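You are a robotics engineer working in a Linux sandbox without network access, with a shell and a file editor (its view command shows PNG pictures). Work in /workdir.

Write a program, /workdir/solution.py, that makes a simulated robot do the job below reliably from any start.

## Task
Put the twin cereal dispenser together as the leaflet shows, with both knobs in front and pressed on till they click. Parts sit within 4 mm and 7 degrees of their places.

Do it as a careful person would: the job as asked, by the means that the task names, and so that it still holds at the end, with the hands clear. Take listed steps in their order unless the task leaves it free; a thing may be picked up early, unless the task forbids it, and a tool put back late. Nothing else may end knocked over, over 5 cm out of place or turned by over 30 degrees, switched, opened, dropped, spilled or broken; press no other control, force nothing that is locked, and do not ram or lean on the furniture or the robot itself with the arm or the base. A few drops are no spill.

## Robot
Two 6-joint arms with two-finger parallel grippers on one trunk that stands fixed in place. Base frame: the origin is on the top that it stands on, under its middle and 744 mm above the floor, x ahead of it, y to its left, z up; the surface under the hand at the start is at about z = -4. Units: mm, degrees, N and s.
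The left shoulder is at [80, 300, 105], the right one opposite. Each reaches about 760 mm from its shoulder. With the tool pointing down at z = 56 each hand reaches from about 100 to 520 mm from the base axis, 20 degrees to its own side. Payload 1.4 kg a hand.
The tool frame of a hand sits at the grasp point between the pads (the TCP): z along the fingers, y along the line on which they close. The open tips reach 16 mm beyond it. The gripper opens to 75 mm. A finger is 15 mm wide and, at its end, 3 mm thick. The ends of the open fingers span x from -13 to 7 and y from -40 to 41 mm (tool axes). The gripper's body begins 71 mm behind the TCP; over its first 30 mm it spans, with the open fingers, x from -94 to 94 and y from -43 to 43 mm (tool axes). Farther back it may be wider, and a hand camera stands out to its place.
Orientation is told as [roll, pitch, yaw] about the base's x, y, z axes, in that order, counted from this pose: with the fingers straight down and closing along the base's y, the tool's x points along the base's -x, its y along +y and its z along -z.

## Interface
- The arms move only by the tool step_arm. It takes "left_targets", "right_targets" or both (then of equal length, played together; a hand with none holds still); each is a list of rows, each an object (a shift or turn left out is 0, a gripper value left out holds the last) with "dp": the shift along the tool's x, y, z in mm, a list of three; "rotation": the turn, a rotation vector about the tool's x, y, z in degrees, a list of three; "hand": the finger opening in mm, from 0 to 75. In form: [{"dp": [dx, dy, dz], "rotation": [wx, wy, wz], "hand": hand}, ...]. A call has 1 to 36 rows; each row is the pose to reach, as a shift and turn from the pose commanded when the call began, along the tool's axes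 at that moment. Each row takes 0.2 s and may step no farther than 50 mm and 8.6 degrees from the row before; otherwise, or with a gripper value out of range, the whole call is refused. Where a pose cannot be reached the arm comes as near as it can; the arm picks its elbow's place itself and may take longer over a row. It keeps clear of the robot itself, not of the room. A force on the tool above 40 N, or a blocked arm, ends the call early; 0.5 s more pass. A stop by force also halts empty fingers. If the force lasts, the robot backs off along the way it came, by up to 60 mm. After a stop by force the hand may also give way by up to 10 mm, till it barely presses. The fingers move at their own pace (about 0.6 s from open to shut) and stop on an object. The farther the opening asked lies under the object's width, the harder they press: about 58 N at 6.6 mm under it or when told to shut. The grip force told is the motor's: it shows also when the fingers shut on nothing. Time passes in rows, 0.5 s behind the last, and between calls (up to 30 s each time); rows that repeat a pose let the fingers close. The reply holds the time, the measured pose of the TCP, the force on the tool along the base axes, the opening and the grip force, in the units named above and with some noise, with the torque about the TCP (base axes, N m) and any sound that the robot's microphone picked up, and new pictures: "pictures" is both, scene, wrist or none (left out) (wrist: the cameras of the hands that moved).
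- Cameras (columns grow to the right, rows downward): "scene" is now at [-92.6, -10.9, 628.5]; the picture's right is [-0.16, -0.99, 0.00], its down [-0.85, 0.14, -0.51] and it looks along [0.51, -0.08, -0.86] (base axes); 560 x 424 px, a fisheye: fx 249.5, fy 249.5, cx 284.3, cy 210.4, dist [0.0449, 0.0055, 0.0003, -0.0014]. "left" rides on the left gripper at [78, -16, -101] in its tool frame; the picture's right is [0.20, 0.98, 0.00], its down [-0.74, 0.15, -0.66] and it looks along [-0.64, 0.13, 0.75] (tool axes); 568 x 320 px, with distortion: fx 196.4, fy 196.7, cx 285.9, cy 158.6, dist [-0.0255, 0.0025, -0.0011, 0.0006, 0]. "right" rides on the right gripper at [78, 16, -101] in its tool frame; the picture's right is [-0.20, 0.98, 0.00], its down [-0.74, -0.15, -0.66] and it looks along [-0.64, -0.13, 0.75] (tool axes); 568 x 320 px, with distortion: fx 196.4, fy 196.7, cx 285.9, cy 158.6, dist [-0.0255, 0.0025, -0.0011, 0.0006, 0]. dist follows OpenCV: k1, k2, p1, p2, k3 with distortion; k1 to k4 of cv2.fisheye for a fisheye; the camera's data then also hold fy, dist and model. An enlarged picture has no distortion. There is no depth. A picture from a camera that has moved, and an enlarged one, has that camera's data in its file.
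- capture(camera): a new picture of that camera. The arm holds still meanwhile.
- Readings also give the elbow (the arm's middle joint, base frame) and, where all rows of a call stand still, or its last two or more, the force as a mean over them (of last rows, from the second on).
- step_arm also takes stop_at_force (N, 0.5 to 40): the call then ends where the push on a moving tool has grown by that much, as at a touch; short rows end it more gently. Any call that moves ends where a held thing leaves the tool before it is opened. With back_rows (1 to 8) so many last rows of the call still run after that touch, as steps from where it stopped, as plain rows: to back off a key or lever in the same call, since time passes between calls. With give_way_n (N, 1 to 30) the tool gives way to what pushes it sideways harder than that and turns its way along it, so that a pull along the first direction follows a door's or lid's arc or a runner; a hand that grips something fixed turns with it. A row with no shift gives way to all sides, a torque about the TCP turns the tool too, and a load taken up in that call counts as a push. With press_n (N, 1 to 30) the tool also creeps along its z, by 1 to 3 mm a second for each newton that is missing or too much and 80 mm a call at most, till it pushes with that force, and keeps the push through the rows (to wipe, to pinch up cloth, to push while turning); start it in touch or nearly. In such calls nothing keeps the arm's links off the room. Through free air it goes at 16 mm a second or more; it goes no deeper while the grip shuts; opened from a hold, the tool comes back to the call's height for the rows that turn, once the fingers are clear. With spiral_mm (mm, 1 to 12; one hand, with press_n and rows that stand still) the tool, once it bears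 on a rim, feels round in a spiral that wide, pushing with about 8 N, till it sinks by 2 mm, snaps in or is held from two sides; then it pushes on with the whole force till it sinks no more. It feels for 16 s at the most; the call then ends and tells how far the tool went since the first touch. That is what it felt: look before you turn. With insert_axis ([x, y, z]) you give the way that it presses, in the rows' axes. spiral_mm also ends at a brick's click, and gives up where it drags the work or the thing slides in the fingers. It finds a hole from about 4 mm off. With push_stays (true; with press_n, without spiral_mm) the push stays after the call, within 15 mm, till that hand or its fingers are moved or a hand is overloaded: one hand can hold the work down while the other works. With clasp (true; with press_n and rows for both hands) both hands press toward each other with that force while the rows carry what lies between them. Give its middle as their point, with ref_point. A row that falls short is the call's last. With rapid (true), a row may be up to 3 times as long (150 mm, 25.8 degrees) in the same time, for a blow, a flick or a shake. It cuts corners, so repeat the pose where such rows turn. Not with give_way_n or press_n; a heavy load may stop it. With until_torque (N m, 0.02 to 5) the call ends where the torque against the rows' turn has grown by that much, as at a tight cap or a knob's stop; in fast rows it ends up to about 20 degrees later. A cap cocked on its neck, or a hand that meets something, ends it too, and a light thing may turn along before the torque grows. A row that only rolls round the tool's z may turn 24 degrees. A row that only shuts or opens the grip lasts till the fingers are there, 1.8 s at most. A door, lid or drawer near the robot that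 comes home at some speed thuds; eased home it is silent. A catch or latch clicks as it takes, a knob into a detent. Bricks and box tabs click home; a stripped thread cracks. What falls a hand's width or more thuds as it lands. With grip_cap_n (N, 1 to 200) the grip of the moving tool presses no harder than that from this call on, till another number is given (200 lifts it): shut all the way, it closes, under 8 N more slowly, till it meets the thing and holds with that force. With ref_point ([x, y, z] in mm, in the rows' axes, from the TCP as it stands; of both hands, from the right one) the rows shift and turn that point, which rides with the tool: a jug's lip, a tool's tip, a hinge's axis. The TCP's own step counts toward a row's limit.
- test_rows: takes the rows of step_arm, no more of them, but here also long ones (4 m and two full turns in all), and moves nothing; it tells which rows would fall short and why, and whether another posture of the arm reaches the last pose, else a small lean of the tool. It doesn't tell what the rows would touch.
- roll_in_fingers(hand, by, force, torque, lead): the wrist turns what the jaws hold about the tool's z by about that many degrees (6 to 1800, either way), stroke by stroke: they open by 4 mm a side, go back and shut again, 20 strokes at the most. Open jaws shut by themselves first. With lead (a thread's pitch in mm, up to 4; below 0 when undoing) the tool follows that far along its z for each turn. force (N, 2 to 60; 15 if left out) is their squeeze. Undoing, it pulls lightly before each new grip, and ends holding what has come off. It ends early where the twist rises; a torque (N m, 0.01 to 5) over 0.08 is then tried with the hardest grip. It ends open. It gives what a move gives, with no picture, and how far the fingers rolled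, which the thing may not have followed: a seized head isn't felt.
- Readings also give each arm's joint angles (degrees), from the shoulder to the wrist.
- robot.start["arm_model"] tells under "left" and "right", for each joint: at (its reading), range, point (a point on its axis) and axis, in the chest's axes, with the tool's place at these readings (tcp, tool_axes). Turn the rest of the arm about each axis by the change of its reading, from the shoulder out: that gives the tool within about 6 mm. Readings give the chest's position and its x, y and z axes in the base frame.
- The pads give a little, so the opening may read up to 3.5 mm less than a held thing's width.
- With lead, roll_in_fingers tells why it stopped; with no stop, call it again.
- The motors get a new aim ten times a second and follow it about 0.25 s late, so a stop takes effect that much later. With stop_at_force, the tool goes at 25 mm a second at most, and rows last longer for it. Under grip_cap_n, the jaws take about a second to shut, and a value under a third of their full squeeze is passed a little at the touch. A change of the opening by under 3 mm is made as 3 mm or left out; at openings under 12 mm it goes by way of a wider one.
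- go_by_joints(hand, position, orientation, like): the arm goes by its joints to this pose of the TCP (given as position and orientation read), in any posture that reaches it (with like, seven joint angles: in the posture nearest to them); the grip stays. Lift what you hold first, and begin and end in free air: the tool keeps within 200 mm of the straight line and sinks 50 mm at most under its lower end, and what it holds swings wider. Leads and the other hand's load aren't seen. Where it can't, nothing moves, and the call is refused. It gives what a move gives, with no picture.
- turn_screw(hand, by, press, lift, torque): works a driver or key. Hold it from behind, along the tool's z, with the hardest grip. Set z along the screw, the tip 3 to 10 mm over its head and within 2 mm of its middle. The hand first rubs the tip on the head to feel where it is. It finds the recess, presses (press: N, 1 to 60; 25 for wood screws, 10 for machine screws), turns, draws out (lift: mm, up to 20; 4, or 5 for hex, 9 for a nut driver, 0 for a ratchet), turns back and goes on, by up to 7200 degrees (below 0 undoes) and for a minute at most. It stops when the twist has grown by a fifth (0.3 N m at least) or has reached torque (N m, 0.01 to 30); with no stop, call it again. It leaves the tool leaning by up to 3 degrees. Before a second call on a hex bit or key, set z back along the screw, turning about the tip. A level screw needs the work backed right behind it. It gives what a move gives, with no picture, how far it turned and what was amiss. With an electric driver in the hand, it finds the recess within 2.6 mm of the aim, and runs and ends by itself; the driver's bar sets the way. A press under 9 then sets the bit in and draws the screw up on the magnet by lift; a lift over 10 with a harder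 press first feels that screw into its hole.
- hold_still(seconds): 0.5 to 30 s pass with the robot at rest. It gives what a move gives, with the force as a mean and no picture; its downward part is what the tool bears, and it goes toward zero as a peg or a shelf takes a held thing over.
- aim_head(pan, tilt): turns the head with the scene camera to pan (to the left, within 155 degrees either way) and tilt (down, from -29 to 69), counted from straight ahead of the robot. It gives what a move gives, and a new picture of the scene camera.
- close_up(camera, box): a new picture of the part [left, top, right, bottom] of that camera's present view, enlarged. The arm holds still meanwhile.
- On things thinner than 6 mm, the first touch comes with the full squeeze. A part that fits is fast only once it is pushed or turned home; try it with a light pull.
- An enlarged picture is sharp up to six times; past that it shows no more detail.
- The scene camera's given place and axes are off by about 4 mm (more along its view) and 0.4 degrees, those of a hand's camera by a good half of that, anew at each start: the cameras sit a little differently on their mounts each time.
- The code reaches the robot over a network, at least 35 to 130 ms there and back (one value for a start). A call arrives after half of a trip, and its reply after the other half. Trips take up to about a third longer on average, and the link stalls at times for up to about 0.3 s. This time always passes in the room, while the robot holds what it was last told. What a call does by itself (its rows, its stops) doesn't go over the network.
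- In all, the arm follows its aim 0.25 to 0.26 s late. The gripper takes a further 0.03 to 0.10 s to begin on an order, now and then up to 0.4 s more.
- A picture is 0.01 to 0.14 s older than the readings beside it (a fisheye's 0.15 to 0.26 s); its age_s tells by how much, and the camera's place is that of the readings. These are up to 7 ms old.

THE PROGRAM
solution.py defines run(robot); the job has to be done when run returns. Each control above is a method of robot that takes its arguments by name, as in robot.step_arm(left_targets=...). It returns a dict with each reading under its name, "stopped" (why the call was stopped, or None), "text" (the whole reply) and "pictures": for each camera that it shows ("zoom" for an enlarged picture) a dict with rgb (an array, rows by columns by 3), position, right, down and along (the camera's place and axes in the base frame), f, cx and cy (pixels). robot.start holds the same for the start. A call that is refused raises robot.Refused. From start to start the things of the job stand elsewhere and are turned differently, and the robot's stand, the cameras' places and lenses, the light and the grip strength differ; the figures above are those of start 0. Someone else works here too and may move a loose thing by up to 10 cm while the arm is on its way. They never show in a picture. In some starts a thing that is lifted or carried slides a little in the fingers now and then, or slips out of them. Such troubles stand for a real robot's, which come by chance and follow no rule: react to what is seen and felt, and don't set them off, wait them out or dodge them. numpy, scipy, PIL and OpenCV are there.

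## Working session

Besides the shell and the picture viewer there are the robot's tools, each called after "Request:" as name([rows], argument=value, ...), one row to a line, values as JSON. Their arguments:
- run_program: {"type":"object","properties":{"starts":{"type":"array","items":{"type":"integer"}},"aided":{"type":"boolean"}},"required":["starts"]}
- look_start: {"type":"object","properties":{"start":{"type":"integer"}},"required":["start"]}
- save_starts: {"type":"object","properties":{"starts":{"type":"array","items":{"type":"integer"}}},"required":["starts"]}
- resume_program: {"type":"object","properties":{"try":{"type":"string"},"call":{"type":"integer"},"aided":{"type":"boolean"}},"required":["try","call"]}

Start 0 reads:
time: 0.0
left_position: [306.6, 295.7, 121.9]
left_orientation: [-0.4, -0.3, 0.1]
left_wrist_force: [0.8, 0.8, -1.3]
left_wrist_torque: [-0.01, -0.01, 0.01]
left_finger_gap: 74.9
left_grip_force: 0.0
left_joint angles: [0.6, 3.7, 0.0, 101.3, 74.6, 89.6, 0.7]
left_elbow: [97.1, 300.0, 367.9]
right_position: [397.6, -295.3, 123.5]
right_orientation: [0.4, 0.9, -0.1]
right_wrist_force: [-0.3, -0.3, -0.9]
right_wrist_torque: [0.01, 0.04, 0.02]
right_finger_gap: 74.9
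right_grip_force: 0.1
right_joint angles: [0.5, 25.6, 0.0, 73.7, 81.7, 89.6, 0.6]
right_elbow: [193.9, -298.9, 342.9]
chest position: [0.1, 0.1, 105.1]
chest axes: [[1.0, 0.0, 0.0], [0.0, 1.0, 0.0], [0.0, 0.0, 1.0]]
head pan, tilt: [-9.2, 59.1]
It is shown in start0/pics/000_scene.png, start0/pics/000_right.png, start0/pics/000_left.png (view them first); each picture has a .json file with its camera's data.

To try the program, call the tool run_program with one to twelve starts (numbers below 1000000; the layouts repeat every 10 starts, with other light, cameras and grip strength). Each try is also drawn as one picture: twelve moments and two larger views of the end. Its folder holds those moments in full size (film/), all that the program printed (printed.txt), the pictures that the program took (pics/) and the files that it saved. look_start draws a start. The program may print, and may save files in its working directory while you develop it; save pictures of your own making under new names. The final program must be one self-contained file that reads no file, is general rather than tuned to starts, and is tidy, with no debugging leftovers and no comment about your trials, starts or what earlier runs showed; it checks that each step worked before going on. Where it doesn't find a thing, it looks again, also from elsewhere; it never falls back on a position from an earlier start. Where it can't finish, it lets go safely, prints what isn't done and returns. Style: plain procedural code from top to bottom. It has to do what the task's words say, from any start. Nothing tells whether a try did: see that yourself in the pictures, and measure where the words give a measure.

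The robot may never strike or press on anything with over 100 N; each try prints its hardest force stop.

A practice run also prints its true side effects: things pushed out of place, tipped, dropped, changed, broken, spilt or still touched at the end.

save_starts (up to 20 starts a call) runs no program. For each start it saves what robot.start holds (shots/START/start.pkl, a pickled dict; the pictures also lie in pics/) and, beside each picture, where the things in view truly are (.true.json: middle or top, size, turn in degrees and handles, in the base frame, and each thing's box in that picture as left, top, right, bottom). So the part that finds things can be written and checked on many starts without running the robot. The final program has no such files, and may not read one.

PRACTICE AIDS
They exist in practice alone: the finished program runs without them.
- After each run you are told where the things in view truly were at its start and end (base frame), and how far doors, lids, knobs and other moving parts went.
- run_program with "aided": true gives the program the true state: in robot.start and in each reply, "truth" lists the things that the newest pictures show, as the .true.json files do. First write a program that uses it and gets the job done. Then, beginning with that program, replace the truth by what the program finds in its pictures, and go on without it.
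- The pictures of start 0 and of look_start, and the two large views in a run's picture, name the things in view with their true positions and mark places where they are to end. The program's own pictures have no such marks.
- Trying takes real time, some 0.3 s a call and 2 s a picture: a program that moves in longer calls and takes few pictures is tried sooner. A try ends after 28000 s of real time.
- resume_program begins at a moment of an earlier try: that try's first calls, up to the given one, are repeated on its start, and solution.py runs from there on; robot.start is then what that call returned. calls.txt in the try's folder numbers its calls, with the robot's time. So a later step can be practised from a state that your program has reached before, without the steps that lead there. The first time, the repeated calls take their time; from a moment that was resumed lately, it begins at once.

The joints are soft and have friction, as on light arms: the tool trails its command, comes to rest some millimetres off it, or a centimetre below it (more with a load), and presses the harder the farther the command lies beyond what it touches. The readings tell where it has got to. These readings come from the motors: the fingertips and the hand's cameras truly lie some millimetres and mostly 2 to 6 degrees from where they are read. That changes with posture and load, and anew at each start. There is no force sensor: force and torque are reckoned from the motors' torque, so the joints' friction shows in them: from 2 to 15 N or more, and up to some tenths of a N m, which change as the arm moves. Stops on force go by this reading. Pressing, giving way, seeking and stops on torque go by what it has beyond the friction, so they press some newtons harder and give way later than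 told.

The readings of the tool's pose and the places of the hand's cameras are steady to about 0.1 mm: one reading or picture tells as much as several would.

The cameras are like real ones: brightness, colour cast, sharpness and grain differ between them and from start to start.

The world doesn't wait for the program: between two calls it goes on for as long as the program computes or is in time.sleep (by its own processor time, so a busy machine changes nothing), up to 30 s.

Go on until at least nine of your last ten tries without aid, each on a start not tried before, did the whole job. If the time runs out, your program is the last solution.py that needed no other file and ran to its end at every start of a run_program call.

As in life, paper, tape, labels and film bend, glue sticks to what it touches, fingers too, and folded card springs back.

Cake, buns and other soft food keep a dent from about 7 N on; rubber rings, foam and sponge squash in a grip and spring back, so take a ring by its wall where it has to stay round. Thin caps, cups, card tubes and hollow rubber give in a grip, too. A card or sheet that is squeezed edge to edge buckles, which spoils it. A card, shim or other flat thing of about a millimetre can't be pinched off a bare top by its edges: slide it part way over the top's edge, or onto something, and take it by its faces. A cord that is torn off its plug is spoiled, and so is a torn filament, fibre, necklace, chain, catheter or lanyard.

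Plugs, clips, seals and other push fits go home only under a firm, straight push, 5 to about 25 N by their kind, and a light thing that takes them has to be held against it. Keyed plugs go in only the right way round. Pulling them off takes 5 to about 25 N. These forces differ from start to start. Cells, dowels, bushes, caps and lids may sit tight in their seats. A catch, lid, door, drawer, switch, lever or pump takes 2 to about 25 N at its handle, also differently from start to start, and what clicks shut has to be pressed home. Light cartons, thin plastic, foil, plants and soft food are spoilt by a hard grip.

```bash
cd /workdir && ls -laR . | head -50 && for f in start0/pics/*.json; do echo $f; cat $f; echo; done; nproc; free -g
```

```text
.:
total 16
drwxr-xr-x  4 agent agent 4096 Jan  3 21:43 .
drwxr-xr-x 22 root  root  4096 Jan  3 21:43 ..
drwxr-xr-x  2 agent agent 4096 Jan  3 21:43 pics
drwxr-xr-x  3 agent agent 4096 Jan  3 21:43 start0

./pics:
total 8
drwxr-xr-x 2 agent agent 4096 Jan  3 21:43 .
drwxr-xr-x 4 agent agent 4096 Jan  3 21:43 ..

./start0:
total 12
drwxr-xr-x 3 agent agent 4096 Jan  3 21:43 .
drwxr-xr-x 4 agent agent 4096 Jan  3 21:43 ..
drwxr-xr-x 2 agent agent 4096 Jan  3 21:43 pics

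./start0/pics:
total 832
drwxr-xr-x 2 agent agent   4096 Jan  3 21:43 .
drwxr-xr-x 3 agent agent   4096 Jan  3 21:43 ..
-rw-r--r-- 1 agent agent    274 Jan  1  1970 000_left.json
-rw-r--r-- 1 agent agent 233961 Jan  1  1970 000_left.png
-rw-r--r-- 1 agent agent    273 Jan  1  1970 000_right.json
-rw-r--r-- 1 agent agent 205895 Jan  1  1970 000_right.png
-rw-r--r-- 1 agent agent    270 Jan  1  1970 000_scene.json
-rw-r--r-- 1 agent agent 384583 Jan  1  1970 000_scene.png
start0/pics/000_left.json
{"position": [228.8, 279.6, 223.0], "right": [-0.2047, 0.9788, -0.006], "down": [0.7355, 0.1578, 0.6589], "along": [0.6459, 0.1305, -0.7521], "f": 196.4, "cx": 285.9, "cy": 158.6, "fy": 196.7, "dist": [-0.0255, 0.0025, -0.0011, 0.0006, 0], "model": "radial", "age_s": 0.043}
start0/pics/000_right.json
{"position": [320.4, -281.1, 224.2], "right": [0.2037, 0.979, 0.005], "down": [0.7493, -0.1593, 0.6429], "along": [0.6302, -0.1272, -0.766], "f": 196.4, "cx": 285.9, "cy": 158.6, "fy": 196.7, "dist": [-0.0255, 0.0025, -0.0011, 0.0006, 0], "model": "radial", "age_s": 0.023}
start0/pics/000_scene.json
{"position": [-92.6, -10.9, 628.5], "right": [-0.1597, -0.9872, 0.0], "down": [-0.8471, 0.137, -0.5135], "along": [0.5069, -0.082, -0.8581], "f": 249.5, "cx": 284.3, "cy": 210.4, "fy": 249.5, "dist": [0.0449, 0.0055, 0.0003, -0.0014], "model": "fisheye", "age_s": 0.232}
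2
               total        used        free      shared  buff/cache   available
Mem:               3           0           3           0           0           3
Swap:              0           0           0
```

View /workdir/start0/pics/000_scene.png

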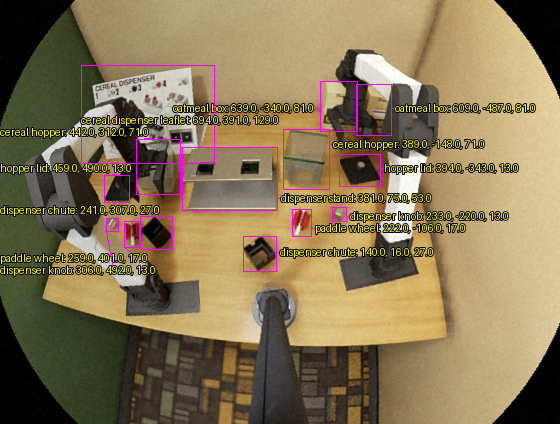

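View /workdir/start0/pics/000_right.png

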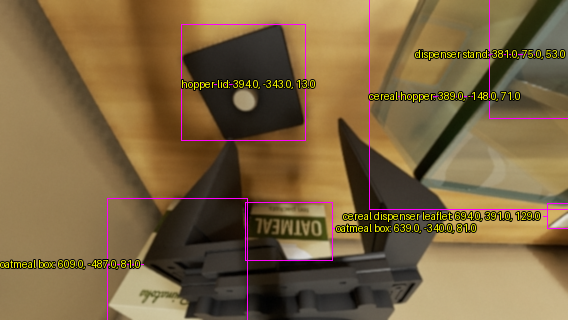

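View /workdir/start0/pics/000_left.png

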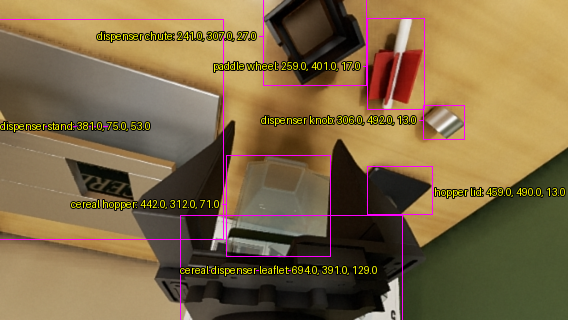

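Request:
save_starts(starts=[0,1,2,3,4,5,6,7,8,9,10,11,12,13,14,15,16,17,18,19])

```text
shots/0: start.pkl, pics/000_scene.true.json, pics/000_right.true.json, pics/000_left.true.json
shots/1: start.pkl, pics/000_scene.true.json, pics/000_right.true.json, pics/000_left.true.json
shots/2: start.pkl, pics/000_scene.true.json, pics/000_right.true.json, pics/000_left.true.json
shots/3: start.pkl, pics/000_scene.true.json, pics/000_right.true.json, pics/000_left.true.json
shots/4: start.pkl, pics/000_scene.true.json, pics/000_right.true.json, pics/000_left.true.json
shots/5: start.pkl, pics/000_scene.true.json, pics/000_right.true.json, pics/000_left.true.json
shots/6: start.pkl, pics/000_scene.true.json, pics/000_right.true.json, pics/000_left.true.json
shots/7: start.pkl, pics/000_scene.true.json, pics/000_right.true.json, pics/000_left.true.json
shots/8: start.pkl, pics/000_scene.true.json, pics/000_right.true.json, pics/000_left.true.json
shots/9: start.pkl, pics/000_scene.true.json, pics/000_right.true.json, pics/000_left.true.json
shots/10: start.pkl, pics/000_scene.true.json, pics/000_right.true.json, pics/000_left.true.json
shots/11: start.pkl, pics/000_scene.true.json, pics/000_right.true.json, pics/000_left.true.json
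shots/12: start.pkl, pics/000_scene.true.json, pics/000_right.true.json, pics/000_left.true.json
shots/13: start.pkl, pics/000_scene.true.json, pics/000_right.true.json, pics/000_left.true.json
start 14: the simulator could not run this start; take another
start 15: the simulator could not run this start; take another
shots/16: start.pkl, pics/000_scene.true.json, pics/000_right.true.json, pics/000_left.true.json
shots/17: start.pkl, pics/000_scene.true.json, pics/000_right.true.json, pics/000_left.true.json
shots/18: start.pkl, pics/000_scene.true.json, pics/000_right.true.json, pics/000_left.true.json
shots/19: start.pkl, pics/000_scene.true.json, pics/000_right.true.json, pics/000_left.true.json
```

```bash
cd /workdir && cat > solution.py <<'EOF'
import numpy as np
def run(robot):
    print({k:v for k,v in robot.start.items() if k!='pictures'})
    for box in ([80,60,215,165],[90,65,150,110],[140,65,200,110],[140,105,200,150],[90,100,150,145],[175,135,285,220],[235,225,285,275],[285,195,355,245],[275,120,385,200]):
        r=robot.close_up(camera='scene',box=box)
        print(r['text'])
        print({k:(v if k!='rgb' else v.shape) for k,v in r['pictures']['zoom'].items()})
EOF
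```

```text
(no output)
```

Request:
run_program(starts=[0], aided=true)

```text
start 0: the program ran to its end; ended at 1 s after 9 calls; force stops 0; side effects: none; picture: runs/002_start0/film.png
truly, at the start (base frame, mm): dispenser stand middle [381.0, 75.0, 53.0], turned -99.0 degrees; dispenser chute middle [241.0, 307.0, 27.0], turned -138.0 degrees; paddle wheel middle [259.0, 401.0, 17.0], turned -76.0 degrees; cereal hopper middle [442.0, 312.0, 71.0], turned -94.0 degrees; hopper lid middle [459.0, 490.0, 13.0], turned -101.0 degrees; dispenser chute middle [140.0, 16.0, 27.0], turned -61.0 degrees; paddle wheel middle [222.0, -106.0, 17.0], turned -116.0 degrees; cereal hopper middle [389.0, -148.0, 71.0], turned -110.0 degrees; hopper lid middle [394.0, -343.0, 13.0], turned -85.0 degrees; dispenser knob middle [306.0, 492.0, 13.0], turned -114.0 degrees; dispenser knob middle [233.0, -220.0, 13.0], turned -130.0 degrees; oatmeal box middle [639.0, -340.0, 81.0], turned -102.0 degrees; oatmeal box middle [609.0, -487.0, 81.0], turned -102.0 degrees; cereal dispenser leaflet middle [694.0, 391.0, 129.0], turned -100.0 degrees
truly, at the end (base frame, mm): dispenser stand middle [381.0, 75.0, 53.0], turned -99.0 degrees; dispenser chute middle [241.0, 307.0, 27.0], turned -138.0 degrees; paddle wheel middle [259.0, 401.0, 17.0], turned -76.0 degrees; cereal hopper middle [442.0, 312.0, 71.0], turned -94.0 degrees; hopper lid middle [459.0, 490.0, 13.0], turned -101.0 degrees; dispenser chute middle [140.0, 16.0, 27.0], turned -61.0 degrees; paddle wheel middle [222.0, -106.0, 17.0], turned -116.0 degrees; cereal hopper middle [389.0, -148.0, 71.0], turned -110.0 degrees; hopper lid middle [394.0, -343.0, 13.0], turned -85.0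 degrees; dispenser knob middle [306.0, 492.0, 13.0], turned -114.0 degrees; dispenser knob middle [233.0, -220.0, 13.0], turned -130.0 degrees; oatmeal box middle [639.0, -340.0, 81.0], turned -102.0 degrees; oatmeal box middle [609.0, -487.0, 81.0], turned -102.0 degrees; cereal dispenser leaflet middle [694.0, 391.0, 129.0], turned -100.0 degrees
, -0.082 , -0.8581]), 'f': 627.3, 'cx': 739.7, 'cy': 611.1, 'age_s': 0.226, 'rgb': (560, 560, 3)}
4.88 times; it has an f, cx and cy of its own
{'position': array([-92.6, -10.9, 628.5]), 'right': array([-0.1597, -0.9872,  0.    ]), 'down': array([-0.8471,  0.137 , -0.5135]), 'along': array([ 0.5069, -0.082 , -0.8581]), 'f': 1216.4, 'cx': 1313.6, 'cy': 1053.1, 'age_s': 0.216, 'rgb': (560, 560, 3)}
6.36 times; it has an f, cx and cy of its own
{'position': array([-92.6, -10.9, 628.5]), 'right': array([-0.1597, -0.9872,  0.    ]), 'down': array([-0.8471,  0.137 , -0.5135]), 'along': array([ 0.5069, -0.082 , -0.8581]), 'f': 1585.7, 'cx': 1142.4, 'cy': 1202.1, 'age_s': 0.23, 'rgb': (560, 560, 3)}
6.91 times; it has an f, cx and cy of its own
{'position': array([-92.6, -10.9, 628.5]), 'right': array([-0.1597, -0.9872,  0.    ]), 'down': array([-0.8471,  0.137 , -0.5135]), 'along': array([ 0.5069, -0.082 , -0.8581]), 'f': 1725.1, 'cx': 1173.3, 'cy': 928.1, 'age_s': 0.23, 'rgb': (560, 560, 3)}
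5.37 times; it has an f, cx and cy of its own
{'position': array([-92.6, -10.9, 628.5]), 'right': array([-0.1597, -0.9872,  0.    ]), 'down': array([-0.8471,  0.137 , -0.5135]), 'along': array([ 0.5069, -0.082 , -0.8581]), 'f': 1341.0, 'cx': 1365.8, 'cy': 864.2, 'age_s': 0.244, 'rgb': (560, 560, 3)}
4.68 times; it has an f, cx and cy of its own
{'position': array([-92.6, -10.9, 628.5]), 'right': array([-0.1597, -0.9872,  0.    ]), 'down': array([-0.8471,  0.137 , -0.5135]), 'along': array([ 0.5069, -0.082 , -0.8581]), 'f': 1166.6, 'cx': 556.4, 'cy': 447.9, 'age_s': 0.234, 'rgb': (560, 560, 3)}
8.37 times; it has an f, cx and cy of its own
{'position': array([-92.6, -10.9, 628.5]), 'right': array([-0.1597, -0.9872,  0.    ]), 'down': array([-0.8471,  0.137 , -0.5135]), 'along': array([ 0.5069, -0.082 , -0.8581]), 'f': 2089.1, 'cx': 489.4, 'cy': -60.3, 'age_s': 0.237, 'rgb': (560, 560, 3)}
7.77 times; it has an f, cx and cy of its own
{'position': array([-92.6, -10.9, 628.5]), 'right': array([-0.1597, -0.9872,  0.    ]), 'down': array([-0.8471,  0.137 , -0.5135]), 'along': array([ 0.5069, -0.082 , -0.8581]), 'f': 1939.6, 'cx': -5.9, 'cy': 203.0, 'age_s': 0.238, 'rgb': (560, 560, 3)}
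4.68 times; it has an f, cx and cy of its own
{'position': array([-92.6, -10.9, 628.5]), 'right': array([-0.1597, -0.9872,  0.    ]), 'down': array([-0.8471,  0.137 , -0.5135]), 'along': array([ 0.5069, -0.082 , -0.8581]), 'f': 1166.6, 'cx': 45.2, 'cy': 535.2, 'age_s': 0.218, 'rgb': (560, 560, 3)}
```

```bash
cd /workdir && ls -R runs/002_start0 && head -c 9000 runs/002_start0/printed.txt; echo; cat runs/002_start0/calls.txt; cat shots/0/pics/000_scene.true.json
```

```text
runs/002_start0:
calls.txt
film
film.png
pics
printed.txt
solution.py

runs/002_start0/film:
00_0s.png
01_0s.png
02_0s.png
03_0s.png
04_0s.png
05_0s.png
06_1s.png
07_1s.png
08_1s.png
09_1s.png
10_1s.png
11_1s.png

runs/002_start0/pics:
000_left.json
000_left.png
000_right.json
000_right.png
000_scene.json
000_scene.png
001_zoom.json
001_zoom.png
002_zoom.json
002_zoom.png
003_zoom.json
003_zoom.png
004_zoom.json
004_zoom.png
005_zoom.json
005_zoom.png
006_zoom.json
006_zoom.png
007_zoom.json
007_zoom.png
008_zoom.json
008_zoom.png
009_zoom.json
009_zoom.png
{'stopped': None, 'text': 'time: 0.0\nleft_position: [306.6, 295.7, 121.9]\nleft_orientation: [-0.4, -0.3, 0.1]\nleft_wrist_force: [0.8, 0.8, -1.3]\nleft_wrist_torque: [-0.01, -0.01, 0.01]\nleft_finger_gap: 74.9\nleft_grip_force: 0.0\nleft_joint angles: [0.6, 3.7, 0.0, 101.3, 74.6, 89.6, 0.7]\nleft_elbow: [97.1, 300.0, 367.9]\nright_position: [397.6, -295.3, 123.5]\nright_orientation: [0.4, 0.9, -0.1]\nright_wrist_force: [-0.3, -0.3, -0.9]\nright_wrist_torque: [0.01, 0.04, 0.02]\nright_finger_gap: 74.9\nright_grip_force: 0.1\nright_joint angles: [0.5, 25.6, 0.0, 73.7, 81.7, 89.6, 0.6]\nright_elbow: [193.9, -298.9, 342.9]\nchest position: [0.1, 0.1, 105.1]\nchest axes: [[1.0, 0.0, 0.0], [0.0, 1.0, 0.0], [0.0, 0.0, 1.0]]\nhead pan, tilt: [-9.2, 59.1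]', 'time': 0.0, 'left_position': [306.6, 295.7, 121.9], 'left_orientation': [-0.4, -0.3, 0.1], 'left_wrist_force': [0.8, 0.8, -1.3], 'left_wrist_torque': [-0.01, -0.01, 0.01], 'left_finger_gap': 74.9, 'left_grip_force': 0.0, 'left_joint angles': [0.6, 3.7, 0.0, 101.3, 74.6, 89.6, 0.7], 'left_elbow': [97.1, 300.0, 367.9], 'right_position': [397.6, -295.3, 123.5], 'right_orientation': [0.4, 0.9, -0.1], 'right_wrist_force': [-0.3, -0.3, -0.9], 'right_wrist_torque': [0.01, 0.04, 0.02], 'right_finger_gap': 74.9, 'right_grip_force': 0.1, 'right_joint angles': [0.5, 25.6, 0.0, 73.7, 81.7, 89.6, 0.6], 'right_elbow': [193.9, -298.9, 342.9], 'chest position': [0.1, 0.1, 105.1], 'chest axes': [[1.0, 0.0, 0.0], [0.0, 1.0, 0.0], [0.0, 0.0, 1.0]], 'head pan, tilt': [-9.2, 59.1], 'truth': [{'name': 'dispenser stand', 'centre': [381.0, 75.0, 53.0], 'size': [270.0, 160.0, 113.0], 'yaw': -99.0, 'tilt': 0, 'foot_top_z': [-4.0, 109.0]}, {'name': 'dispenser chute', 'centre': [241.0, 307.0, 27.0], 'size': [58.0, 58.0, 62.0], 'yaw': -138.0, 'tilt': 0, 'foot_top_z': [-4.0, 58.0]}, {'name': 'paddle wheel', 'centre': [259.0, 401.0, 17.0], 'size': [46.0, 41.0, 84.0], 'yaw': -76.0, 'tilt': 90, 'foot_top_z': [-4.0, 37.0]}, {'name': 'cereal hopper', 'centre': [442.0, 312.0, 71.0], 'size': [110.0, 110.0, 150.0], 'yaw': -94.0, 'tilt': 0, 'foot_top_z': [-4.0, 146.0]}, {'name': 'hopper lid', 'centre': [459.0, 490.0, 13.0], 'size': [112.0, 112.0, 33.0], 'yaw': -101.0, 'tilt': 0, 'foot_top_z': [-4.0, 29.0]}, {'name': 'dispenser chute', 'centre': [140.0, 16.0, 27.0], 'size': [58.0, 58.0, 62.0], 'yaw': -61.0, 'tilt': 0, 'foot_top_z': [-4.0, 58.0]}, {'name': 'paddle wheel', 'centre': [222.0, -106.0, 17.0], 'size': [46.0, 41.0, 84.0], 'yaw': -116.0, 'tilt': 90, 'foot_top_z': [-4.0, 37.0]}, {'name': 'cereal hopper',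 'centre': [389.0, -148.0, 71.0], 'size': [110.0, 110.0, 150.0], 'yaw': -110.0, 'tilt': 0, 'foot_top_z': [-4.0, 146.0]}, {'name': 'hopper lid', 'centre': [394.0, -343.0, 13.0], 'size': [112.0, 112.0, 33.0], 'yaw': -85.0, 'tilt': 0, 'foot_top_z': [-4.0, 29.0]}, {'name': 'dispenser knob', 'centre': [306.0, 492.0, 13.0], 'size': [38.0, 33.0, 24.0], 'yaw': -114.0, 'tilt': 90, 'foot_top_z': [-4.0, 29.0]}, {'name': 'dispenser knob', 'centre': [233.0, -220.0, 13.0], 'size': [38.0, 33.0, 24.0], 'yaw': -130.0, 'tilt': 90, 'foot_top_z': [-4.0, 29.0]}, {'name': 'oatmeal box', 'centre': [639.0, -340.0, 81.0], 'size': [130.0, 70.0, 170.0], 'yaw': -102.0, 'tilt': 0, 'foot_top_z': [-4.0, 166.0]}, {'name': 'oatmeal box', 'centre': [609.0, -487.0, 81.0], 'size': [130.0, 70.0, 170.0], 'yaw': -102.0, 'tilt': 0, 'foot_top_z': [-4.0, 166.0]}, {'name': 'cereal dispenser leaflet', 'centre': [694.0, 391.0, 129.0], 'size': [420.0, 193.0, 265.0], 'yaw': -100.0, 'tilt': 0, 'foot_top_z': [-4.0, 261.0]}], 'arm_model': {'left': {'at': [0.61, 3.75, 0.0, 101.33, 74.62, 89.64, 0.68], 'range': [[-148.0, 173.0], [-88.0, 118.0], [0.0, 0.0], [2.0, 175.0], [-88.0, 88.0], [2.0, 178.0], [-118.0, 118.0]], 'point': [[60.0, 300.0, -40.9], [80.0, 299.8, 0.0], [80.0, 299.8, 0.0], [97.2, 299.6, 263.5], [349.4, 296.9, 257.7], [389.3, 296.5, 183.9], [350.0, 296.7, 148.4]], 'axis': [[0.0, 0.0, -1.0], [0.0107, 0.9999, 0.0], [0.0, 0.0, 0.0], [0.0107, 0.9999, 0.0], [0.0107, 0.9999, 0.0], [0.9999, -0.0107, 0.0053], [-0.0053, 0.0063, 1.0]], 'slides': [False, False, False, False, False, False, False], 'tcp': [306.7, 295.8, 17.1], 'tool_axes': [[-1.0, -0.0012, -0.0053], [-0.0012, 1.0, -0.0063], [0.0053, -0.0063, -1.0]]}, 'right': {'at': [0.5, 25.56, 0.0, 73.66, 81.68, 89.56, 0.61], 'range': [[-148.0, 173.0], [-88.0, 118.0], [0.0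, 0.0], [2.0, 175.0], [-88.0, 88.0], [2.0, 178.0], [-118.0, 118.0]], 'point': [[60.0, -300.0, -40.9], [80.0, -299.8, 0.0], [80.0, -299.8, 0.0], [193.9, -298.8, 238.2], [445.3, -296.6, 258.2], [483.7, -296.3, 183.6], [443.6, -296.4, 148.9]], 'axis': [[0.0, 0.0, 1.0], [-0.0088, 1.0, 0.0], [0.0, 0.0, 0.0], [-0.0088, 1.0, 0.0], [-0.0088, 1.0, 0.0], [-0.9998, -0.0088, 0.0156], [-0.0157, 0.0076, -0.9998]], 'slides': [False, False, False, False, False, False, False], 'tcp': [397.6, -295.3, 18.6], 'tool_axes': [[-0.9999, 0.0018, 0.0157], [0.0019, 1.0, 0.0076], [-0.0157, 0.0076, -0.9998]]}}}
2.51 times; it has an f, cx and cy of its own
{'position': array([-92.6, -10.9, 628.5]), 'right': array([-0.1597, -0.9872,  0.    ]), 'down': array([-0.8471,  0.137 , -0.5135]), 'along': array([ 0.5069, -0.082 , -0.8581]), 'f': 627.3, 'cx': 739.7, 'cy': 611.1, 'age_s': 0.226, 'rgb': (560, 560, 3)}
4.88 times; it has an f, cx and cy of its own
{'position': array([-92.6, -10.9, 628.5]), 'right': array([-0.1597, -0.9872,  0.    ]), 'down': array([-0.8471,  0.137 , -0.5135]), 'along': array([ 0.5069, -0.082 , -0.8581]), 'f': 1216.4, 'cx': 1313.6, 'cy': 1053.1, 'age_s': 0.216, 'rgb': (560, 560, 3)}
6.36 times; it has an f, cx and cy of its own
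{'position': array([-92.6, -10.9, 628.5]), 'right': array([-0.1597, -0.9872,  0.    ]), 'down': array([-0.8471,  0.137 , -0.5135]), 'along': array([ 0.5069, -0.082 , -0.8581]), 'f': 1585.7, 'cx': 1142.4, 'cy': 1202.1, 'age_s': 0.23, 'rgb': (560, 560, 3)}
6.91 times; it has an f, cx and cy of its own
{'position': array([-92.6, -10.9, 628.5]), 'right': array([-0.1597, -0.9872,  0.    ]), 'down': array([-0.8471,  0.137 , -0.5135]), 'along': array([ 0.5069, -0.082 , -0.8581]), 'f': 1725.1, 'cx': 1173.3, 'cy': 928.1, 'age_s': 0.23, 'rgb': (560, 560, 3)}
5.37 times; it has an f, cx and cy of its own
{'position': array([-92.6, -10.9, 628.5]), 'right': array([-0.1597, -0.9872,  0.    ]), 'down': array([-0.8471,  0.137 , -0.5135]), 'along': array([ 0.5069, -0.082 , -0.8581]), 'f': 1341.0, 'cx': 1365.8, 'cy': 864.2, 'age_s': 0.244, 'rgb': (560, 560, 3)}
4.68 times; it has an f, cx and cy of its own
{'position': array([-92.6, -10.9, 628.5]), 'right': array([-0.1597, -0.9872,  0.    ]), 'down': array([-0.8471,  0.137 , -0.5135]), 'along': array([ 0.5069, -0.082 , -0.8581]), 'f': 1166.6, 'cx': 556.4, 'cy': 447.9, 'age_s': 0.234, 'rgb': (560, 560, 3)}
8.37 times; it has an f, cx and cy of its own
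{'position': array([-92.6, -10.9, 628.5]), 'right': array([-0.1597, -0.9872,  0.    ]), 'down': array([-0.8471,  0.137 , -0.5135]), 'along': array([ 0.5069, -0.082 , -0.8581]), 'f': 2089.1, 'cx': 489.4, 'cy': -60.3, 'age_s': 0.237, 'rgb': (560, 560, 3)}
7.77 times; it has an f, cx and cy of its own
{'position': array([-92.6, -10.9, 628.5]), 'right': array([-0.1597, -0.9872,  0.    ]), 'down': array([-0.8471,  0.137 , -0.5135]), 'along': array([ 0.5069, -0.082 , -0.8581]), 'f': 1939.6, 'cx': -5.9, 'cy': 203.0, 'age_s': 0.238, 'rgb': (560, 560, 3)}
4.68 times; it has an f, cx and cy of its own
{'position': array([-92.6, -10.9, 628.5]), 'right': array([-0.1597, -0.9872,  0.    ]), 'down': array([-0.8471,  0.137 , -0.5135]), 'along': array([ 0.5069, -0.082 , -0.8581]), 'f': 1166.6, 'cx': 45.2, 'cy': 535.2, 'age_s': 0.218, 'rgb': (560, 560, 3)}

1 0.1 s close_up
2 0.1 s close_up
3 0.2 s close_up
4 0.3 s close_up
5 0.4 s close_up
6 0.5 s close_up
7 0.6 s close_up
8 0.7 s close_up
9 0.8 s close_up
{"time_s": 0.0, "things": [{"name": "dispenser stand", "centre": [381.0, 75.0, 53.0], "size": [270.0, 160.0, 113.0], "yaw": -99.0, "tilt": 0, "foot_top_z": [-4.0, 109.0], "box": [182, 147, 277, 210]}, {"name": "dispenser chute", "centre": [241.0, 307.0, 27.0], "size": [58.0, 58.0, 62.0], "yaw": -138.0, "tilt": 0, "foot_top_z": [-4.0, 58.0], "box": [140, 216, 172, 249]}, {"name": "paddle wheel", "centre": [259.0, 401.0, 17.0], "size": [46.0, 41.0, 84.0], "yaw": -76.0, "tilt": 90, "foot_top_z": [-4.0, 37.0], "box": [124, 221, 139, 247]}, {"name": "cereal hopper", "centre": [442.0, 312.0, 71.0], "size": [110.0, 110.0, 150.0], "yaw": -94.0, "tilt": 0, "foot_top_z": [-4.0, 146.0], "box": [136, 139, 180, 194]}, {"name": "hopper lid", "centre": [459.0, 490.0, 13.0], "size": [112.0, 112.0, 33.0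], "yaw": -101.0, "tilt": 0, "foot_top_z": [-4.0, 29.0], "box": [104, 175, 129, 202]}, {"name": "dispenser chute", "centre": [140.0, 16.0, 27.0], "size": [58.0, 58.0, 62.0], "yaw": -61.0, "tilt": 0, "foot_top_z": [-4.0, 58.0], "box": [243, 236, 276, 271]}, {"name": "paddle wheel", "centre": [222.0, -106.0, 17.0], "size": [46.0, 41.0, 84.0], "yaw": -116.0, "tilt": 90, "foot_top_z": [-4.0, 37.0], "box": [292, 209, 311, 236]}, {"name": "cereal hopper", "centre": [389.0, -148.0, 71.0], "size": [110.0, 110.0, 150.0], "yaw": -110.0, "tilt": 0, "foot_top_z": [-4.0, 146.0], "box": [283, 129, 329, 189]}, {"name": "hopper lid", "centre": [394.0, -343.0, 13.0], "size": [112.0, 112.0, 33.0], "yaw": -85.0, "tilt": 0, "foot_top_z": [-4.0, 29.0], "box": [339, 154, 380, 186]}, {"name": "dispenser knob", "centre": [306.0, 492.0, 13.0], "size": [38.0, 33.0, 24.0], "yaw": -114.0, "tilt": 90, "foot_top_z": [-4.0, 29.0], "box": [106, 218, 118, 231]}, {"name": "dispenser knob", "centre": [233.0, -220.0, 13.0], "size": [38.0, 33.0, 24.0], "yaw": -130.0, "tilt": 90, "foot_top_z": [-4.0, 29.0], "box": [332, 207, 346, 221]}, {"name": "oatmeal box", "centre": [639.0, -340.0, 81.0], "size": [130.0, 70.0, 170.0], "yaw": -102.0, "tilt": 0, "foot_top_z": [-4.0, 166.0], "box": [320, 81, 357, 131]}, {"name": "oatmeal box", "centre": [609.0, -487.0, 81.0], "size": [130.0, 70.0, 170.0], "yaw": -102.0, "tilt": 0, "foot_top_z": [-4.0, 166.0], "box": [356, 84, 391, 135]}, {"name": "cereal dispenser leaflet", "centre": [694.0, 391.0, 129.0], "size": [420.0, 193.0, 265.0], "yaw": -100.0, "tilt": 0, "foot_top_z": [-4.0, 261.0], "box": [81, 65, 214, 163]}]}
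```

View /workdir/runs/002_start0/film.png

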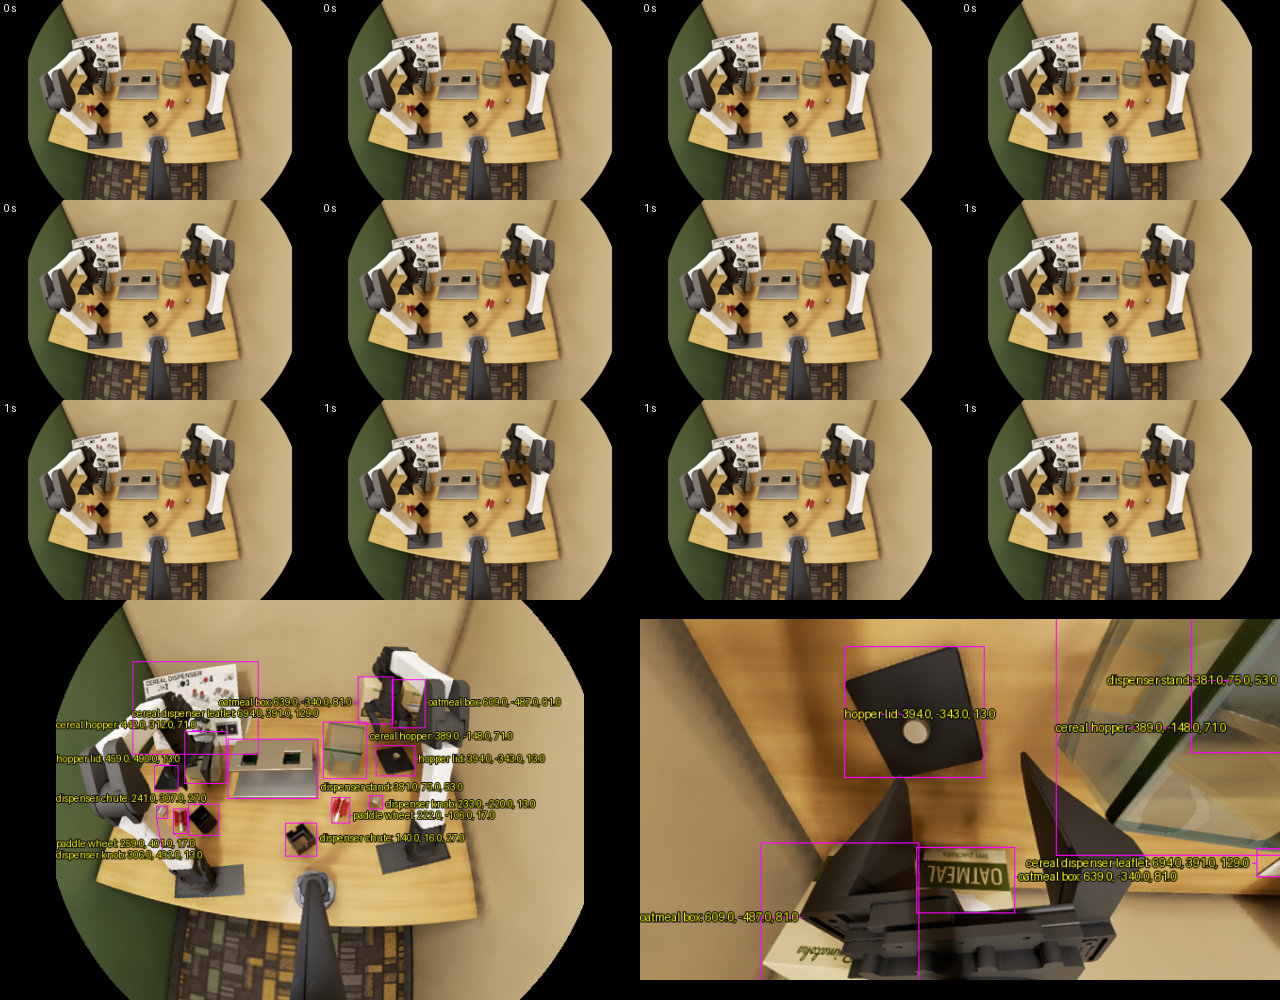

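```bash
cd /workdir && mkdir -p tools v && cat > tools/mont.py <<'EOF'
import sys, numpy as np
from PIL import Image, ImageDraw
def mont(files, out, cols=3, scale=1.0, label=True):
    ims=[Image.open(f).convert('RGB') if isinstance(f,str) else Image.fromarray(f) for f in files]
    ims=[im.resize((int(im.width*scale),int(im.height*scale)),Image.LANCZOS) for im in ims]
    w=max(i.width for i in ims);h=max(i.height for i in ims)
    rows=(len(ims)+cols-1)//cols
    M=Image.new('RGB',(w*cols,h*rows))
    d=ImageDraw.Draw(M)
    for k,im in enumerate(ims):
        M.paste(im,((k%cols)*w,(k//cols)*h))
        if label: d.text(((k%cols)*w+3,(k//cols)*h+3),'/'.join(files[k].split('/')[-3:]) if isinstance(files[k],str) else str(k),fill=(0,255,255))
    M.save(out)
if __name__=='__main__':
    mont(sys.argv[4:],sys.argv[1],int(sys.argv[2]),float(sys.argv[3]))
EOF
python3 tools/mont.py v/a.png 3 1 runs/002_start0/pics/00[1-9]_zoom.png; python3 -c "import cv2,scipy,numpy,sys;print(cv2.__version__,scipy.__version__,numpy.__version__,sys.version)"; pip list 2>/dev/null
```

```text
4.12.0 1.16.1 2.3.5 3.13.15 (main, Aug  5 2026, 12:25:43) [GCC 15.3.0]
```

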